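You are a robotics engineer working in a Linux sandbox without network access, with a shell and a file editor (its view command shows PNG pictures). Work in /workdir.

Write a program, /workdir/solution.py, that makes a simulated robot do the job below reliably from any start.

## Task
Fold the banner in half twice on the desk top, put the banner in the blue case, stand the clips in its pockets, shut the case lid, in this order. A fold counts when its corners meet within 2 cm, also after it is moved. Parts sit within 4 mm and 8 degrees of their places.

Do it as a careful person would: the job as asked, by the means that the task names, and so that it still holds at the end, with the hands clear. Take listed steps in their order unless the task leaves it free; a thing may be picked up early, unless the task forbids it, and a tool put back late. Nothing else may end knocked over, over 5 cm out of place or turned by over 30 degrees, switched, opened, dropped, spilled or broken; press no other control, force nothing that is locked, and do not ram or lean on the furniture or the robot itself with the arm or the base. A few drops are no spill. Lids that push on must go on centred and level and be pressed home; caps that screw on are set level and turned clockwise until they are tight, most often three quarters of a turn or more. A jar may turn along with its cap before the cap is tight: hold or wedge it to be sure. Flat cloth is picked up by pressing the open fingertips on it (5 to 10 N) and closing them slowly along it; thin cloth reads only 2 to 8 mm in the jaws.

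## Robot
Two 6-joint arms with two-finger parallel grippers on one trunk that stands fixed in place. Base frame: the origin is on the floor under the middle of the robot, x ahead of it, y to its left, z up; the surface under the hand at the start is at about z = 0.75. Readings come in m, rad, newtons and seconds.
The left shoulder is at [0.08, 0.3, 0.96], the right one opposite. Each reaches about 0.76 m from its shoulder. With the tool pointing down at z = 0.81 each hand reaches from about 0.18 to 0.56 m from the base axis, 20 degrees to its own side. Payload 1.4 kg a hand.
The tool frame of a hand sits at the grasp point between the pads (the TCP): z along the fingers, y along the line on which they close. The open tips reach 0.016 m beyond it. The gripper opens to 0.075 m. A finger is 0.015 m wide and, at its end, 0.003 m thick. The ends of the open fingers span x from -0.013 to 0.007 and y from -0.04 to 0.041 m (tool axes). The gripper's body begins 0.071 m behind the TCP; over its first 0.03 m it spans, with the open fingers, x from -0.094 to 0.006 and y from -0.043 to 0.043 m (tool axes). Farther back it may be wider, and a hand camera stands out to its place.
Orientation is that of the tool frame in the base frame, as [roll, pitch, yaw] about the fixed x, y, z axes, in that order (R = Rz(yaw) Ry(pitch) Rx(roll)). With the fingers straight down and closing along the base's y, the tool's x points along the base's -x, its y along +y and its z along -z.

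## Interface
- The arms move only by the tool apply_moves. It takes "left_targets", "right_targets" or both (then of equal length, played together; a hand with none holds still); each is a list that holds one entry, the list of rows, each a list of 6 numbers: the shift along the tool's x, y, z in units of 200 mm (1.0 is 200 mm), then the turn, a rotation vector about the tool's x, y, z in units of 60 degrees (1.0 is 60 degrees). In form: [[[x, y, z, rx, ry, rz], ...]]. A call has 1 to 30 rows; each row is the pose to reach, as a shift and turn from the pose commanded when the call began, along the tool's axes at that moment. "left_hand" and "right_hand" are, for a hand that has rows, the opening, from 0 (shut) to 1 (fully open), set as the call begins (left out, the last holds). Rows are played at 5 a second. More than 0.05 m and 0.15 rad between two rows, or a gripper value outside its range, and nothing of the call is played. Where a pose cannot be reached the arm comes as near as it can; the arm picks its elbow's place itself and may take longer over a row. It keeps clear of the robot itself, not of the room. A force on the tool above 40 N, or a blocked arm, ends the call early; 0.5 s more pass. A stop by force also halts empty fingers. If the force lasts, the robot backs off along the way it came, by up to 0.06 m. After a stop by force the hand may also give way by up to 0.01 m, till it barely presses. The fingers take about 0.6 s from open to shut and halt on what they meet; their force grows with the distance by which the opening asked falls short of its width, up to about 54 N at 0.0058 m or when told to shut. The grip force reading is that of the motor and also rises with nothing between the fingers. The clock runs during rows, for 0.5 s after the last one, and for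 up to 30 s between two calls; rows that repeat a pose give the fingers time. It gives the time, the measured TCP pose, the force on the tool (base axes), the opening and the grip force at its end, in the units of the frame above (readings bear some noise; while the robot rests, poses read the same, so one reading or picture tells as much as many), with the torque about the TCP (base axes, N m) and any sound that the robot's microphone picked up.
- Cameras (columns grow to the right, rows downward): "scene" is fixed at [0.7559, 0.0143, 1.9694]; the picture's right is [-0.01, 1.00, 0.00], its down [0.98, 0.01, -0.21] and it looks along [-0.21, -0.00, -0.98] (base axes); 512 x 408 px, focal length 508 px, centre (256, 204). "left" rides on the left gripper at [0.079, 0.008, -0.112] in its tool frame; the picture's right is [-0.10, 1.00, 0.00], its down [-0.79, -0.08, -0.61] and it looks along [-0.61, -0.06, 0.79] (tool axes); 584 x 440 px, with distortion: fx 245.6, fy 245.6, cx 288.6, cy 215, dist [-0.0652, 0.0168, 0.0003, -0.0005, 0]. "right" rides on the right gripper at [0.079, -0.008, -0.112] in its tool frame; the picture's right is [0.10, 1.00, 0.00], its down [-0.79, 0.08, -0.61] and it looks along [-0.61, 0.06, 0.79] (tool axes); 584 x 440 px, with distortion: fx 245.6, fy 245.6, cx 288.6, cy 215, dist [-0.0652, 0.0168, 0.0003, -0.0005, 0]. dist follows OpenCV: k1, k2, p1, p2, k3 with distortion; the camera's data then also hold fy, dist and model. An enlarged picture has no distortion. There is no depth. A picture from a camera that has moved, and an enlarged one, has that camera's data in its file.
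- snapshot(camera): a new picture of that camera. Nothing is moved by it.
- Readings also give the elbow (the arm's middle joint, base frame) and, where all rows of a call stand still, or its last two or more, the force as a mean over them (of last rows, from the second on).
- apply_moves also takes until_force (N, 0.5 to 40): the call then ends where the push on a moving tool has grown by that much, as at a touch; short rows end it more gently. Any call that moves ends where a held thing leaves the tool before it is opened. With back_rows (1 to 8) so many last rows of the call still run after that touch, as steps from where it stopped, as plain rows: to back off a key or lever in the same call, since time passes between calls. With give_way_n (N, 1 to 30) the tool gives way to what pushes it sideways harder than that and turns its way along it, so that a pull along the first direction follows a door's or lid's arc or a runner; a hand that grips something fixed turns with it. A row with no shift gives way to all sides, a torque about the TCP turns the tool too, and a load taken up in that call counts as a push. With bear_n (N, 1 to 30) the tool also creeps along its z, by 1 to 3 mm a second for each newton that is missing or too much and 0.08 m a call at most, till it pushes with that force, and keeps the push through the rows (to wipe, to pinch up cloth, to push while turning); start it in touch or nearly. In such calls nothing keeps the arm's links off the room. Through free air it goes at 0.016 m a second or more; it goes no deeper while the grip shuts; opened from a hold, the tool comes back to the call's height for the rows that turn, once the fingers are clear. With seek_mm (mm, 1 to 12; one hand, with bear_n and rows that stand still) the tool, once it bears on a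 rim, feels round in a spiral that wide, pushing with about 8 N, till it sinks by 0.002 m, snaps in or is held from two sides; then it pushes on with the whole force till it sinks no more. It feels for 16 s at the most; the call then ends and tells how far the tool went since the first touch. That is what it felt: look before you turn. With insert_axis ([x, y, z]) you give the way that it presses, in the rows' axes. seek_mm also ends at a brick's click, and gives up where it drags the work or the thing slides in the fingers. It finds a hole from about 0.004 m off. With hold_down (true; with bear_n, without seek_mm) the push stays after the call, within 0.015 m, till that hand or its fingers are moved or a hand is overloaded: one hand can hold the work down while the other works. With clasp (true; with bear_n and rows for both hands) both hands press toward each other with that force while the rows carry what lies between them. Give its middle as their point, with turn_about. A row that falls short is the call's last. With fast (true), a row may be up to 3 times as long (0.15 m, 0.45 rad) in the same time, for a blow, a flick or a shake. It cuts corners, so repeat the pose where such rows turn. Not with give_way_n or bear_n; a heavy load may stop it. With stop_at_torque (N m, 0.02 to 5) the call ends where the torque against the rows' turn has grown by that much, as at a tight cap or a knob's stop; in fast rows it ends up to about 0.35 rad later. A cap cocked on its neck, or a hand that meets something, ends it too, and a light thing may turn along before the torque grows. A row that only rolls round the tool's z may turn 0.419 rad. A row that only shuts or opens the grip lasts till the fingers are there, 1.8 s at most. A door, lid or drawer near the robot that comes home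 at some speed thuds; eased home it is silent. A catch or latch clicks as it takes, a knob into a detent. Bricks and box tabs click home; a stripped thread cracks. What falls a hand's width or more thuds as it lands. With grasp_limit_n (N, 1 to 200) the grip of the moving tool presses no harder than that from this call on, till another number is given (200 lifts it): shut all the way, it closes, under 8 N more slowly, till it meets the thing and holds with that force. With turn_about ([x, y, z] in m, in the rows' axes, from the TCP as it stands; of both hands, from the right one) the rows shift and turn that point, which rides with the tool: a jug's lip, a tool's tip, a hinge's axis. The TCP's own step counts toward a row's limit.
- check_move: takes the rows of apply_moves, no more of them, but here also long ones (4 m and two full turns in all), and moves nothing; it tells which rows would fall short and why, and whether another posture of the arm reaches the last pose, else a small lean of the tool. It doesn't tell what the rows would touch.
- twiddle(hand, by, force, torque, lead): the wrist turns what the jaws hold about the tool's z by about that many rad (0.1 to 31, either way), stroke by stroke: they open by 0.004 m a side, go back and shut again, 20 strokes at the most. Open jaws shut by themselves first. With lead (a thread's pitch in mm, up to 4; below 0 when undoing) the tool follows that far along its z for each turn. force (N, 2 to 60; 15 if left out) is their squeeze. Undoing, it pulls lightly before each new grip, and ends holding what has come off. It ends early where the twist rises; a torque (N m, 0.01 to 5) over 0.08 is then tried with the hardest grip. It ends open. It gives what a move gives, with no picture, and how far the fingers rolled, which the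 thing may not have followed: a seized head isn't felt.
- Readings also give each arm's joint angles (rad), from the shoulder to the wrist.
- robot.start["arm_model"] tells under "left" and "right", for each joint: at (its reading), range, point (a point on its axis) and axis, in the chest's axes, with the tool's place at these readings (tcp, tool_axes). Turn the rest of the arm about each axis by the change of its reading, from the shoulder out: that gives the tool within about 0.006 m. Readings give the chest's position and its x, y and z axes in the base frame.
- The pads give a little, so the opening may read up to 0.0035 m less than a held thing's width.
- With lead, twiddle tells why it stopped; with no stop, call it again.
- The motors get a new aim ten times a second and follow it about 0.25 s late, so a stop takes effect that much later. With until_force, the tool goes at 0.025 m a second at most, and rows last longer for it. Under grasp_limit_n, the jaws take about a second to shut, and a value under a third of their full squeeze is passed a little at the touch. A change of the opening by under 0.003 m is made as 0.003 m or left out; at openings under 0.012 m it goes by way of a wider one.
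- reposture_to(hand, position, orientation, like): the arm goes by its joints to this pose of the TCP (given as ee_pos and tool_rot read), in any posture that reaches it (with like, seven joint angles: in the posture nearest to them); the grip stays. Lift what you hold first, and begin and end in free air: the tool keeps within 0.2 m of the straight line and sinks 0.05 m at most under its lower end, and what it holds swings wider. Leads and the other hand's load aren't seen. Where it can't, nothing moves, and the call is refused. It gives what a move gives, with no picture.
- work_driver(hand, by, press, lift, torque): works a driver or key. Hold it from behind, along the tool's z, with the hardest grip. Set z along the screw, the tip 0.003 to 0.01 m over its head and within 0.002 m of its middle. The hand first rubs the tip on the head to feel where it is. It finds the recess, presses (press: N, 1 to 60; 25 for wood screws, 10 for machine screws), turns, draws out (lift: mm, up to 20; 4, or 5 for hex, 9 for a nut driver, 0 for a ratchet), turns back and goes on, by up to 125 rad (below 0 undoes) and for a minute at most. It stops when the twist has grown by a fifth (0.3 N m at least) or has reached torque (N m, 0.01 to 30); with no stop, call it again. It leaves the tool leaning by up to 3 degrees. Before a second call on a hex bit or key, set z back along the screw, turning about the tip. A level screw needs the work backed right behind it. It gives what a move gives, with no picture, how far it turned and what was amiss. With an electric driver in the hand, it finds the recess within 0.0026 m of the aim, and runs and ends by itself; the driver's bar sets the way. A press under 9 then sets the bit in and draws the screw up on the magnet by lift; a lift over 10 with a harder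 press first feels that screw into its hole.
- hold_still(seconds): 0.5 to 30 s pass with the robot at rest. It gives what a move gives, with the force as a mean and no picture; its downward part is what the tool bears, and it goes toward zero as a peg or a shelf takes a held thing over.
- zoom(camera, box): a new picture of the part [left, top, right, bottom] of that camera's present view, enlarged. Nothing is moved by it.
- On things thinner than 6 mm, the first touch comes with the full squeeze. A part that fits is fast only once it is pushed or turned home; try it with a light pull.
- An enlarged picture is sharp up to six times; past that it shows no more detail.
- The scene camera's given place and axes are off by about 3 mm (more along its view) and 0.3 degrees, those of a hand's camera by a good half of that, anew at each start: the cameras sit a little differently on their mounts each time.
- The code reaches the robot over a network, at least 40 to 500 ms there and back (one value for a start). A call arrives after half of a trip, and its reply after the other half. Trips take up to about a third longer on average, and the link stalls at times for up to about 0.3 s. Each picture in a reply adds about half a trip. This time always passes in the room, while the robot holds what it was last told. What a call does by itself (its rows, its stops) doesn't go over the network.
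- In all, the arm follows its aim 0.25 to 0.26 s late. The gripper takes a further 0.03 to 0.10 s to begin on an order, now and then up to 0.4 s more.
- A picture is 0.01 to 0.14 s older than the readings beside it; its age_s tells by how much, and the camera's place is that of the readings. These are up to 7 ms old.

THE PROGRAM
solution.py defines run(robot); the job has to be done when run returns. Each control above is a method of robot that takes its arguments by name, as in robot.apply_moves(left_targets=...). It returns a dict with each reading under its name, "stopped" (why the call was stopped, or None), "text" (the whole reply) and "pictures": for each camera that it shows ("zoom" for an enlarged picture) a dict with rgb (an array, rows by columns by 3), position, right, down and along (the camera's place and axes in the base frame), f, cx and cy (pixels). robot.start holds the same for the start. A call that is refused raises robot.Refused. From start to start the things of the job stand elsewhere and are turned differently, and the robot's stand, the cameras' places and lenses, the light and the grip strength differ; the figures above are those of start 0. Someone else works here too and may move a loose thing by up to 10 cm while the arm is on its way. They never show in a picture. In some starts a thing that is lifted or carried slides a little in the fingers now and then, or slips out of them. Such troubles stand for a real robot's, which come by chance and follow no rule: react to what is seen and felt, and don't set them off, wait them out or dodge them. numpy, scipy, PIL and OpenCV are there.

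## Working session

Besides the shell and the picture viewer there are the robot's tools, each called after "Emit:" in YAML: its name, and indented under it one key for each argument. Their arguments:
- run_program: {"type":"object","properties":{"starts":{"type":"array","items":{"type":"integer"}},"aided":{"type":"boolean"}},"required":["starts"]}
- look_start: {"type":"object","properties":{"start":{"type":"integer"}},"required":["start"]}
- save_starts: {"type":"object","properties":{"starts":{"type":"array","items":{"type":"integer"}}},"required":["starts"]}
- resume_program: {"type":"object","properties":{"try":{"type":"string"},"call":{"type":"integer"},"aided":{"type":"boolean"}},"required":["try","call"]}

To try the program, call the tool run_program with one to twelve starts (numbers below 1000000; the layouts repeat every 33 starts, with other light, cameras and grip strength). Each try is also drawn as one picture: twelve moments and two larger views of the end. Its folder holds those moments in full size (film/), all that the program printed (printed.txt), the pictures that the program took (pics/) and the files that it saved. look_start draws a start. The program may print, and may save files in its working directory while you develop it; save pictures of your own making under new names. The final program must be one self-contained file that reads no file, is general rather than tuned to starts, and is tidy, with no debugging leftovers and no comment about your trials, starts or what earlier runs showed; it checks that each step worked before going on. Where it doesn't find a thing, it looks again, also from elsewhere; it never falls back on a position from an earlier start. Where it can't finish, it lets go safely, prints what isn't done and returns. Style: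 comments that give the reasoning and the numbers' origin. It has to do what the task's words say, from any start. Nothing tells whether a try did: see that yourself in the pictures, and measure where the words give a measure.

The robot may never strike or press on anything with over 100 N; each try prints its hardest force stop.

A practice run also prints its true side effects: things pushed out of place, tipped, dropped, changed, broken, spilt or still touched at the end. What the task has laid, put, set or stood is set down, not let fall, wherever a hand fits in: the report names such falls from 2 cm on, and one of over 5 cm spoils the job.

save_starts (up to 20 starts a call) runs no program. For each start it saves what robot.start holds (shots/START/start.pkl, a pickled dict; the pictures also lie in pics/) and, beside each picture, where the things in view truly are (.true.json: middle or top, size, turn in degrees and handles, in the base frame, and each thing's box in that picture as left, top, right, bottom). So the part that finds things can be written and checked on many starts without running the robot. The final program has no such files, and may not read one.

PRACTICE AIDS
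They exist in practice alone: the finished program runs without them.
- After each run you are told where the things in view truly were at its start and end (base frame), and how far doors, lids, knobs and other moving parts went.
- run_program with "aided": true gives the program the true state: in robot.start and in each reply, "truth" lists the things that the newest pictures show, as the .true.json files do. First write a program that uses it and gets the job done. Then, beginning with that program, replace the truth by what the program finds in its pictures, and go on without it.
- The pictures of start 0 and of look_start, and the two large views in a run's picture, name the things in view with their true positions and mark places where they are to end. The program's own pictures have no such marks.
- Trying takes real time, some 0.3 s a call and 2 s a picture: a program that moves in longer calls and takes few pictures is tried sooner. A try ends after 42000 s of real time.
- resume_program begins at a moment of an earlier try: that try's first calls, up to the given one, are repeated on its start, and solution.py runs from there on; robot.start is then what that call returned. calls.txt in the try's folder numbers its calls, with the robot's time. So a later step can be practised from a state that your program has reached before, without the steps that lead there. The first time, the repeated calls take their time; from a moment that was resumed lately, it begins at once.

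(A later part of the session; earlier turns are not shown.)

```bash
cd /workdir; cat src/35_clipview.py src/45_calibration.py; cat dev/mock.py
```

```text
# ---------------------------------------------------------------------------------------------
# Seeing the clips
# ---------------------------------------------------------------------------------------------


class Clip:
    """Where a clip stands on the desk; its yaw is that of its length, and counts up to half a turn."""

    def __init__(self, x, y, yaw, foot=0.0):
        self.place, self.yaw, self.foot = np.array([x, y]), yaw, foot
        self.match = 1.0  # the share of its outline that a picture bore out

    def solid(self):
        return CLIP.placed(at(self.place, self.foot), yawed(self.yaw))

    def corners(self):
        half = np.array([*CLIP_HALF, CLIP_HEIGHT])
        return at(self.place, self.foot) + box_corners(half * [-1, -1, 0], half) @ yawed(self.yaw).T


def orange_patches(camera):
    """The orange patches that are about as large as a clip on the desk would show there, as (place, mask)."""
    orange = ((orangeness(camera.rgb) > 0.5) & ~camera.hidden).astype(np.uint8)
    count, labels, stats, middles = cv2.connectedComponentsWithStats(cv2.morphologyEx(orange, cv2.MORPH_CLOSE, disc(1)))
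    patches = []
    for label in range(1, count):
        place = camera.on_plane(middles[label][None], CLIP_HEIGHT / 2)[0]
        expected = cv2.contourArea(cv2.convexHull(camera.pixels(Clip(*place, 0).corners()).astype(np.float32)))
        if 0.3 * expected < stats[label, cv2.CC_STAT_AREA] < 2.5 * expected:
            patches.append((place, labels == label))
    return patches


def fit_clip(camera, place, mask, foot=0.0, foot_doubt=0.001):
    """The clip that shows as this patch."""
    def overlap(yaw):
        drawn = np.zeros(mask.shape, np.uint8)
        fill_hull(drawn, camera.pixels(Clip(*place, yaw).corners()))
        return (mask & (drawn > 0)).sum() / (mask | (drawn > 0)).sum()

    yaw = max(np.arange(0, np.pi, np.pi / 12), key=overlap)
    size = np.sqrt(mask.sum())
    numbers, _, match = fit_edges(lambda v: (Clip(*v).solid(), camera), [*place, yaw, foot], [0.01, 0.01, 0.3, foot_doubt],
                                  orangeness(camera.rgb), (max(3, size / 6), max(3, size / 12), 3), camera.hidden)
    clip = Clip(*numbers)
    clip.match = match
    return clip


def seated_in(camera, origin, axes, pocket):
    """Whether a picture shows a clip seated in this pocket of the case at that origin and with those axes.

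    One that sits on the frame or leans would show 4 mm or more off the middle, or with another outline.
    """
    screen = CASE_BODY.placed(origin, axes).as_screen()

    def build(off):
        return CLIP.placed(origin + axes @ [POCKET_X + off[0], pocket + off[1], CASE_FLOOR], axes @ yawed(np.pi / 2 + off[2])) + screen, camera

    off, _, match = fit_edges(build, np.zeros(3), [0.002, 0.002, 0.05], orangeness(camera.rgb), (7, 4, 3), camera.hidden)
    log('  seated', pocket, (off[:2] * 1000).round(1), round(np.degrees(off[2])), round(match, 2))
    return np.abs(off[:2]).max() < 0.0035 and abs(off[2]) < 0.12 and match > 0.4
# ---------------------------------------------------------------------------------------------
# Calibration: the hands lie several degrees from where they read, almost wholly through zero errors
# of the joints. A few looks at the case from each hand tell these, and the cameras' own errors.
# ---------------------------------------------------------------------------------------------

# Places of the TCP in the case's frame and the spots looked at: near ones first, all well above banner and clips.
VIEWPOINTS = {
    "right": [([-0.11, 0.0, 0.16], [-0.03, 0.0, 0.0]), ([-0.03, -0.12, 0.14], [-0.02, 0.0, 0.0]),
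              ([-0.08, 0.27, 0.16], [-0.02, 0.0, 0.0])],
    "left": [([-0.12, 0.22, 0.17], [-0.02, 0.0, 0.0]), ([0.03, 0.3, 0.17], [0.0, 0.0, 0.0]),
             ([-0.12, 0.46, 0.2], [0.0, 0.0, 0.0])],
}


def looking_pose(hand, point, target):
    """A pose at the point whose camera has the target in the half of its picture that the fingers leave free."""
    way = target - point - UP * 0.11
    yaw = bearing(way)
    out = outward(hand, point)
    yaw = out + np.clip(wrap(yaw - out), -1.6, 1.6)
    tilt = max(0.0, np.arctan2(norm(way[:2]) + 0.08, -way[2]) - 0.35)
    return within_reach(hand, (point, tool(yaw, min(tilt, 0.8))))


class Calibration:
    """A linear least-squares estimate of the case's place, the scene camera's error and each arm's errors."""

    def __init__(self, eyes):
        self.eyes, self.case = eyes, eyes.case
        mount = [0.0017] * 3 + [0.003] * 3
        spread = np.concatenate([[0.03, 0.03, 0.05], [0.003] * 3 + [0.005] * 3, [0.035] * 6, mount, [0.035] * 6, mount])
        self.normal, self.pull = np.diag(spread**-2.0), np.zeros(len(spread))
        self.slots = {"scene": slice(3, 9), "left": slice(9, 21), "right": slice(21, 33)}
        self.errors = np.zeros(len(spread))

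    def add(self, name, effect, pivot, change, covariance):
        """Take in that a camera, as now corrected, still needed this change to fit the case."""
        rows = np.zeros((6, len(self.errors)))
        rows[:, self.slots[name]] = effect
        rows[:2, :2] = -np.eye(2)
        rows[:, 2] = -np.array([*across(pivot[:2] - self.case.place), 0, 0, 0, 1])
        weighted = rows.T @ np.linalg.inv(covariance)
        self.normal += weighted @ rows
        self.pull += weighted @ (change + rows @ self.errors)
        self.errors = np.linalg.solve(self.normal, self.pull)
        eyes = self.eyes
        eyes.case = Case(*self.case.place + self.errors[:2], self.case.yaw + self.errors[2])
        eyes.scene_error = self.errors[self.slots["scene"]]
        for hand in HANDS:
            zero_error, eyes.mount_error[hand] = self.errors[self.slots[hand]].reshape(2, 6)
            eyes.arms.set_zero_error(hand, zero_error)

    def add_scene(self):
        eyes = self.eyes
        camera = eyes.scene(eyes.case.point(box_corners([-0.15, -0.15, 0], [0.2, 0.15, 0.1])))
        change, covariance, found = eyes.register(camera, camera.position, [0.02] * 6, (6, 3))
        log('cal scene', (change[:3]*1000).round(1), np.degrees(change[3:]).round(2), round(found, 2))
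        if found > 0.4:
            self.add("scene", np.eye(6), camera.position, change, covariance)

    def add_view(self, hand, first):
        """Returns whether the case was made out."""
        eyes, arms = self.eyes, self.eyes.arms
        camera, (point, axes) = eyes.from_hand(hand), arms.pose(hand)
        # Before the first view is in, the picture may be thirty pixels off: several guesses are followed up.
        guesses = [np.zeros(6)]
        if first:
            guesses += [np.append(np.zeros(3), 0.06 * sign * axis) for axis in camera.axes.T for sign in (1, -1)]
        for guess in guesses:
            change, covariance, found = eyes.register(camera.moved(guess, point), point, [0.015] * 3 + [0.08] * 3,
                                                      (24, 14, 8, 4, 3) if first else (10, 6, 4, 3))
            log('cal', hand, (change[:3]*1000).round(1), np.degrees(change[3:]+guess[3:]).round(2), round(found, 2))
            if found > 0.6:
                effect = jacobian(hand, arms.joints(hand))
                # Backlash, largest in the first joint, makes each posture a little different.
                play = effect @ np.diag(np.array([0.006, 0.003, 0.003, 0.003, 0.003, 0.003])**2) @ effect.T
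                self.add(hand, np.hstack([effect, np.kron(np.eye(2), axes)]), point, change + guess, covariance + play)
                return True
        return False


def calibrate(eyes):
    arms = eyes.arms
    calibration = Calibration(eyes)
    calibration.add_scene()
    for hand in ("right", "left"):
        seen = 0
        for place, target in VIEWPOINTS[hand]:
            arms.go(hand, looking_pose(hand, eyes.case.point(place), eyes.case.point(target)), gap=0.0, speed=0.4, wait=1)
            seen += calibration.add_view(hand, seen == 0)
        arms.go(hand, PARKED[hand], speed=0.4)
"""kinematic mock: python3 dev/mock.py START  (runs solution.py)"""
import sys,os,pickle,json,time
os.environ["OMP_NUM_THREADS"]=os.environ["OPENBLAS_NUM_THREADS"]="1"
os.makedirs('/tmp/mock',exist_ok=True)
exec(open('/workdir/solution.py').read())
np.set_printoptions(precision=3,suppress=True,linewidth=200)
class Mock:
    class Refused(Exception): pass
    def __init__(s,n,clipsonly=False):
        s.start=pickle.load(open(f'/workdir/shots/{n}/start.pkl','rb'))
        T=json.load(open(f'/workdir/shots/{n}/pics/000_scene.true.json'))['things']; s.start['truth']=T
        l=[x for x in T if x['name']=='case lid'][0]; s.case=Case(l['pivot'][0]-.131,l['pivot'][1],0)
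        s.clips=[[np.array([*x['centre'][:2],.75]),yawed(np.radians(x['yaw']))] for x in T if 'clip' in x['name']]
        s.cmd={h:(np.array(s.start[h+'_ee_pos']),Rotation.from_euler('xyz',s.start[h+'_tool_rot']).as_matrix()) for h in HANDS}
        s.q={h:joints_for(h,*s.cmd[h])[0] for h in HANDS}; s.gap={h:.075 for h in HANDS}; s.held={}; s.t=0
        s.cam={}
        for h in HANDS:
            p=s.start['pictures'][h]; o,R=s.cmd[h]; s.cam[h]=(R.T@(np.array(p['position'])-o),[R.T@np.array(p[k]) for k in('right','down','along')])
        s.o=s.case.place+[-.175,0]; s.stage=0; s.minclear=1
        s.polys=[[(.12,.47),(.18,.48),(.25,.53),(.33,.5),(.33,.38),(.2,.4),(.17,.45)],[(.12,.24),(.17,.3),(.15,.5),(.07,.5),(.06,.32)],
                 [(.26,.2),(.26,.68),(.03,.53),(.08,.44),(.03,.36)],[(.04,.19),(.3,.22),(.3,.56),(.04,.59)],[(.04,.19),(.34,.19),(.34,.59),(.04,.59)],[(.04,.19),(.19,.19),(.19,.59),(.04,.59)],[(.04,.19),(.19,.19),(.19,.39),(.04,.39)],[(.13,-.1),(.28,-.1),(.28,.1),(.13,.1)]]
    def lp(s,P): return np.array([s.lane.point(*p) for p in P])
    def stripes(s):
        return []
    def poly(s):
        if s.stage==0: return np.array(s.polys[0])+s.o
        if s.stage==1: return pose_for(s.holder,s.q[s.holder])[0][:2]+SIDE[s.holder]*np.array([(0,-.36),(.06,-.26),(.04,-.12),(-.04,-.12),(-.06,-.26)])
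        if s.stage==2: return s.lp([(.24,-.25),(.24,.25),(0,.085),(.06,0),(0,-.085)])
        if s.stage==3: return s.lp([(0,-.21),(.297,-.21),(.297,.21),(0,.21)] if s.passes>=int(os.environ.get('PASS',1)) else [(0,-.19),(.02,-.21),(.25,-.21),(.297,-.16),(.297,-.1),(.28,-.07),(.297,-.03),(.297,.17),(.26,.21),(0,.21)])
        if s.stage==4: return s.lp([(0,-.21),(.147,-.21),(.147,.21),(0,.21)])
        if s.stage==5: return s.lp([(0,-.074),(.205,-.074),(.205,.074),(0,.074)])
        return np.array([(.131,-.1),(.281,-.1),(.281,.1),(.131,.1)])+s.o
    def state(s):
        r=dict(time=round(s.t,1),stopped=None,text='',pictures={})
        for h in HANDS:
            p,R=pose_for(h,s.q[h]); r.update({h+'_ee_pos':p.tolist(),h+'_tool_rot':Rotation.from_matrix(R).as_euler('xyz').tolist(),h+'_finger_gap':s.gap[h],h+'_force':[0,0,0],h+'_joint angles':[0]*7,h+'_elbow':arm_spheres(h,(p,R))[0][0].tolist()})
        return r
    def reposture_to(s,hand,position,orientation,like=None):
        s.cmd[hand]=(np.array(position),Rotation.from_euler('xyz',orientation).as_matrix()); s.q[hand]=joints_for(hand,*s.cmd[hand])[0]; s.t+=1; return s.state()
    def hold_still(s,seconds): s.t+=seconds; return s.state()
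    def apply_moves(s,**k):
        n=0
        for h in HANDS:
            p,R=pose_for(h,s.q[h])
            if h+'_hand' in k and k[h+'_hand']*.075>0.001 and h not in s.held: s.gap[h]=k[h+'_hand']*.075
            if h+'_hand' in k:
                assert h+'_targets' in k
                g=k[h+'_hand']*.075
                if g==0 and s.gap[h]>0.001 and h not in s.held:
                    near=[c for c in s.clips if norm(c[0]+[0,0,.025]-p)<.03]
                    if near: c=near[0]; s.held[h]=(c,R.T@(c[0]-p),R.T@c[1]); s.gap[h]=.024
                    elif p[2]<.79: s.held[h]='cloth'; s.gap[h]=.002; s.stage+= s.stage in(0,5)
                    elif norm(p-s.case.on_lid(.27))<.02: s.held[h]='lid'; s.gap[h]=.06
                    else: s.gap[h]=0
                elif g>0:
                    s.held.pop(h,None)
                    s.gap[h]=g
            if h+'_targets' in k:
                rows=np.array(k[h+'_targets'][0]); assert 1<=len(rows)<=30 and n in(0,len(rows)); n=len(rows); o,A=s.cmd[h]; last=(o,A)
                for r in rows:
                    pose=(o+A@r[:3]*.2,A@turn(r[3:]*np.pi/3))
                    if stride(last,pose)>(.15 if k.get('fast') else .05): raise s.Refused('row too long')
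                    last=pose; q=joints_for(h,*pose)[0]; s.q[h]=np.clip(s.q[h],q-JOINT_DRAG/.8,q+JOINT_DRAG/.8); now=pose_for(h,s.q[h])
                    if s.held.get(h)=='lid': v=s.case.local(now[0])-HINGE; s.case.lid=np.arctan2(v[2],-v[0]); s.case.lid*=s.case.lid>.15
                    c=s.case.clearance(h,now,False)
                    if c<0.01 and s.held.get(h)!='lid' and s.case.lid>1: log('MOCK near lid',h,round(c,3),now[0].round(3))
                    low=arm_spheres(h,now); z=(low[0][:,2]-low[1])[[5,6,7,8,9,14,15]].min()
                    if z<.757: log('MOCK low',h,round(z,3))
                    bb=np.linalg.norm(np.maximum(np.abs(low[0]-[0,0,.45])-[.163,.44,.4],0),axis=1)-low[1]
                    if bb.min()<0.005: log('MOCK beam',h,round(bb.min(),3),bb.argmin())
                s.cmd[h]=last
                if isinstance(s.held.get(h),tuple): c,dp,dR=s.held[h]; p,R=pose_for(h,s.q[h]); c[0],c[1]=p+R@dp,R@dR; c[0][2]=max(c[0][2],.754 if norm(p[:2]-s.case.place)<.16 else .75)
        a,b=(arm_spheres(h,pose_for(h,s.q[h])) for h in HANDS); d=(np.linalg.norm(a[0][:,None]-b[0],axis=-1)-a[1][:,None]-b[1]).min()
        if d<0.01: log('MOCK arms near',round(d,3))
        s.t+=.2*n+.7; return s.state()
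    def render(s,pic,shape):
        pic=dict(pic,rgb=np.zeros(shape+(3,),np.uint8)); c=Camera(pic)
        px=np.stack(np.meshgrid(np.arange(shape[1]),np.arange(shape[0])),-1).reshape(-1,2); rays=c.rays(px)
        rgb=np.tile([150.,135,110],(len(px),1)); depth=np.full(len(px),np.inf)
        cs=s.case.solid()
        if s.stage>=6: k=np.flatnonzero((cs.paints==1)&(abs(cs.halves[:,1]-POCKET_HALF[1])<1e-4)); cs.middles[k,2]-=.0075
        parts=[(cs,[(150,150,160),(50,95,190)])]+[(CLIP.placed(*k),[0,(210,110,45)]) for k in s.clips]
        parts.append((Solid.of([([-.28,-.025,-.002],[-.258,.025,.002],1)],.01).placed(s.case.point(HINGE),turn([0,s.case.lid,0])),[0,(210,110,45)]))
        for so,col in parts:
            P=c.pixels(so.edges()[0]); m=((px>P.min(0)-9)&(px<P.max(0)+9)).all(1); i=np.flatnonzero(m)
            if len(i)==0: continue
            pa,d=so.trace(c.position,rays[i]); hit=d<depth[i]
            for v in (0,1): rgb[i[hit&(pa==v)]]=col[v]
            depth[i[hit]]=d[hit]
        m=np.zeros(shape,np.uint8); P=s.poly(); P=np.vstack([np.linspace(a,b,9) for a,b in zip(P,np.roll(P,-1,0))]); cv2.fillPoly(m,[(c.pixels([at(p,.003) for p in P])*8).round().astype(np.int32)],1,shift=3)
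        rgb[(m.ravel()>0)&((depth==np.inf)|(s.stage>=6))]=(85,50,140)
        for P in s.stripes():
            m=np.zeros(shape,np.uint8); P=s.lp(P); P=np.vstack([np.linspace(a,b,9) for a,b in zip(P,np.roll(P,-1,0))]); cv2.fillPoly(m,[(c.pixels([at(p,.003) for p in P])*8).round().astype(np.int32)],1,shift=3)
            rgb[(m.ravel()>0)&(depth==np.inf)]=(170,160,190)
        pic['rgb']=cv2.GaussianBlur(rgb.reshape(shape+(3,)),(0,0),.7).astype(np.uint8); return pic
    def reply(s,k,pic):
        s.t+=.2; P=s.poly()
        return dict(time=round(s.t,1),pictures={k:pic},stopped=None,text='',truth=[dict(name='banner',own_corners=[at(p,0.004).round(3).tolist() for p in (P[[0,0,3,3]] if s.stage==4 else P[[0]*4] if s.stage>=5 else P[[0,2,7,9]] if len(P)==10 else P[:4])],lies_open=0,top_z=0)]+[dict(name='clip',centre=c[0].round(4).tolist(),yaw=round(np.degrees(bearing(c[1][:,0]))),tilt=0) for c in s.clips])
    def snapshot(s,camera):
        pic=dict(s.start['pictures'][camera])
        if camera!='scene':
            p,R=pose_for(camera,s.q[camera]); o,ax=s.cam[camera]; pic.update(position=p+R@o,right=R@ax[0],down=R@ax[1],along=R@ax[2])
        return s.reply(camera,s.render(pic,pic['rgb'].shape[:2]))
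    def zoom(s,camera,box):
        p=dict(s.start['pictures']['scene']); k=min(512/(box[2]-box[0]),408/(box[3]-box[1]))
        p['f']*=k; p['cx']=(p['cx']-box[0])*k; p['cy']=(p['cy']-box[1])*k
        if 'fy' in p: p['fy']*=k
        return s.reply('zoom',s.render(p,(int(k*(box[3]-box[1])),int(k*(box[2]-box[0])))))
_sp=ClothHands.span; ClothHands.span=lambda s:min(_sp(s),(0.39 if M.tails<2 else 0.475) if M.stage<2 else 0.38)
_ly=Spreader.lay; _tt=Spreader.take_tail; _sm=Spreader.smooth; _bl=Folder.best_lane; _ps=Folder.plan_second_fold; _rl=Folder.release
def ly(s,grasp):
    r=_ly(s,grasp)
    if r: M.lane=r; M.stage=min(M.stage+1,3); log('MOCK stage',M.stage,'lane',mm(M.lane.origin-M.o),round(M.lane.slant,2))
    return r
def tt(s,h): M.holder=h; M.tails+=1; return _tt(s,h)
def sm(s,sheet): _sm(s,sheet); M.passes+=1
def bl(s,*k): r=_bl(s,*k); M.next=r[0]; return r
def ps(s,*k): r=_ps(s,*k); M.next=r[1]; return r
def rl(s,ways,opening=0.06):
    _rl(s,ways,opening)
    if opening==0.04: M.lane=M.next; M.stage+=1
Spreader.lay=ly; Spreader.take_tail=tt; Spreader.smooth=sm; Folder.best_lane=bl; Folder.plan_second_fold=ps; Folder.release=rl; Mock.tails=Mock.passes=0; Mock.holder='left'
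n=int(sys.argv[1]); os.makedirs(f'/tmp/mock/{n}',exist_ok=True); os.chdir(f'/tmp/mock/{n}'); os.system('rm -f log.txt view*')
M=Mock(n); M.stage=int(sys.argv[2]) if len(sys.argv)>2 else 0
cv2.setNumThreads(1)
if os.environ.get('CLOTH'): ClipHands.stand_clips=ClipHands.clear_lane=LidHand.shut_lid=lambda s:None
run(M); print(open('log.txt').read() if os.path.exists('log.txt') else '')
```

```bash
cd /workdir; ls; wc -l src/*.py dev/*.py
```

```text
__pycache__
dev
old
pics
runs
shots
solution.py
src
src_v1
src_v2
src_v3
src_v4
src_v5
start0
v
   393 src/10_motion.py
   109 src/20_pictures.py
   132 src/25_fitting.py
    71 src/27_models.py
   142 src/30_bannerview.py
    62 src/35_clipview.py
   170 src/40_eyes.py
    91 src/45_calibration.py
    98 src/48_crew.py
   290 src/50_cloth.py
   242 src/55_spread.py
    76 src/60_fold.py
    48 src/65_stow.py
   266 src/70_clips.py
   106 src/80_lid.py
    21 dev/am.py
    52 dev/base0.py
    45 dev/cm.py
    28 dev/cm2.py
    37 dev/cm3.py
    19 dev/colstat.py
   200 dev/dbg.py
    17 dev/e1.py
    11 dev/e10.py
    81 dev/e11.py
    95 dev/e12.py
    16 dev/e13.py
    19 dev/e14.py
    85 dev/e15.py
    28 dev/e16.py
    16 dev/e17.py
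    19 dev/e18.py
    18 dev/e19.py
    21 dev/e2.py
    96 dev/e20.py
    22 dev/e21.py
    54 dev/e22.py
    21 dev/e3.py
    36 dev/e4.py
    34 dev/e5.py
    41 dev/e6.py
    16 dev/e7.py
     3 dev/e8.py
    52 dev/e9.py
    25 dev/feas1.py
    19 dev/feas2.py
    21 dev/heaps.py
    16 dev/kfit.py
     6 dev/lib.py
   127 dev/mock.py
    19 dev/plans.py
    20 dev/poseerr.py
    19 dev/ps.py
    13 dev/sheet.py
    10 dev/shots.py
     6 dev/t1.py
    13 dev/t10.py
    21 dev/t2.py
    17 dev/t3.py
    18 dev/t4.py
    21 dev/t5.py
    20 dev/t6.py
    48 dev/t7.py
    22 dev/t8.py
    14 dev/t9.py
    18 dev/tv.py
    14 dev/views.py
  4026 total
```

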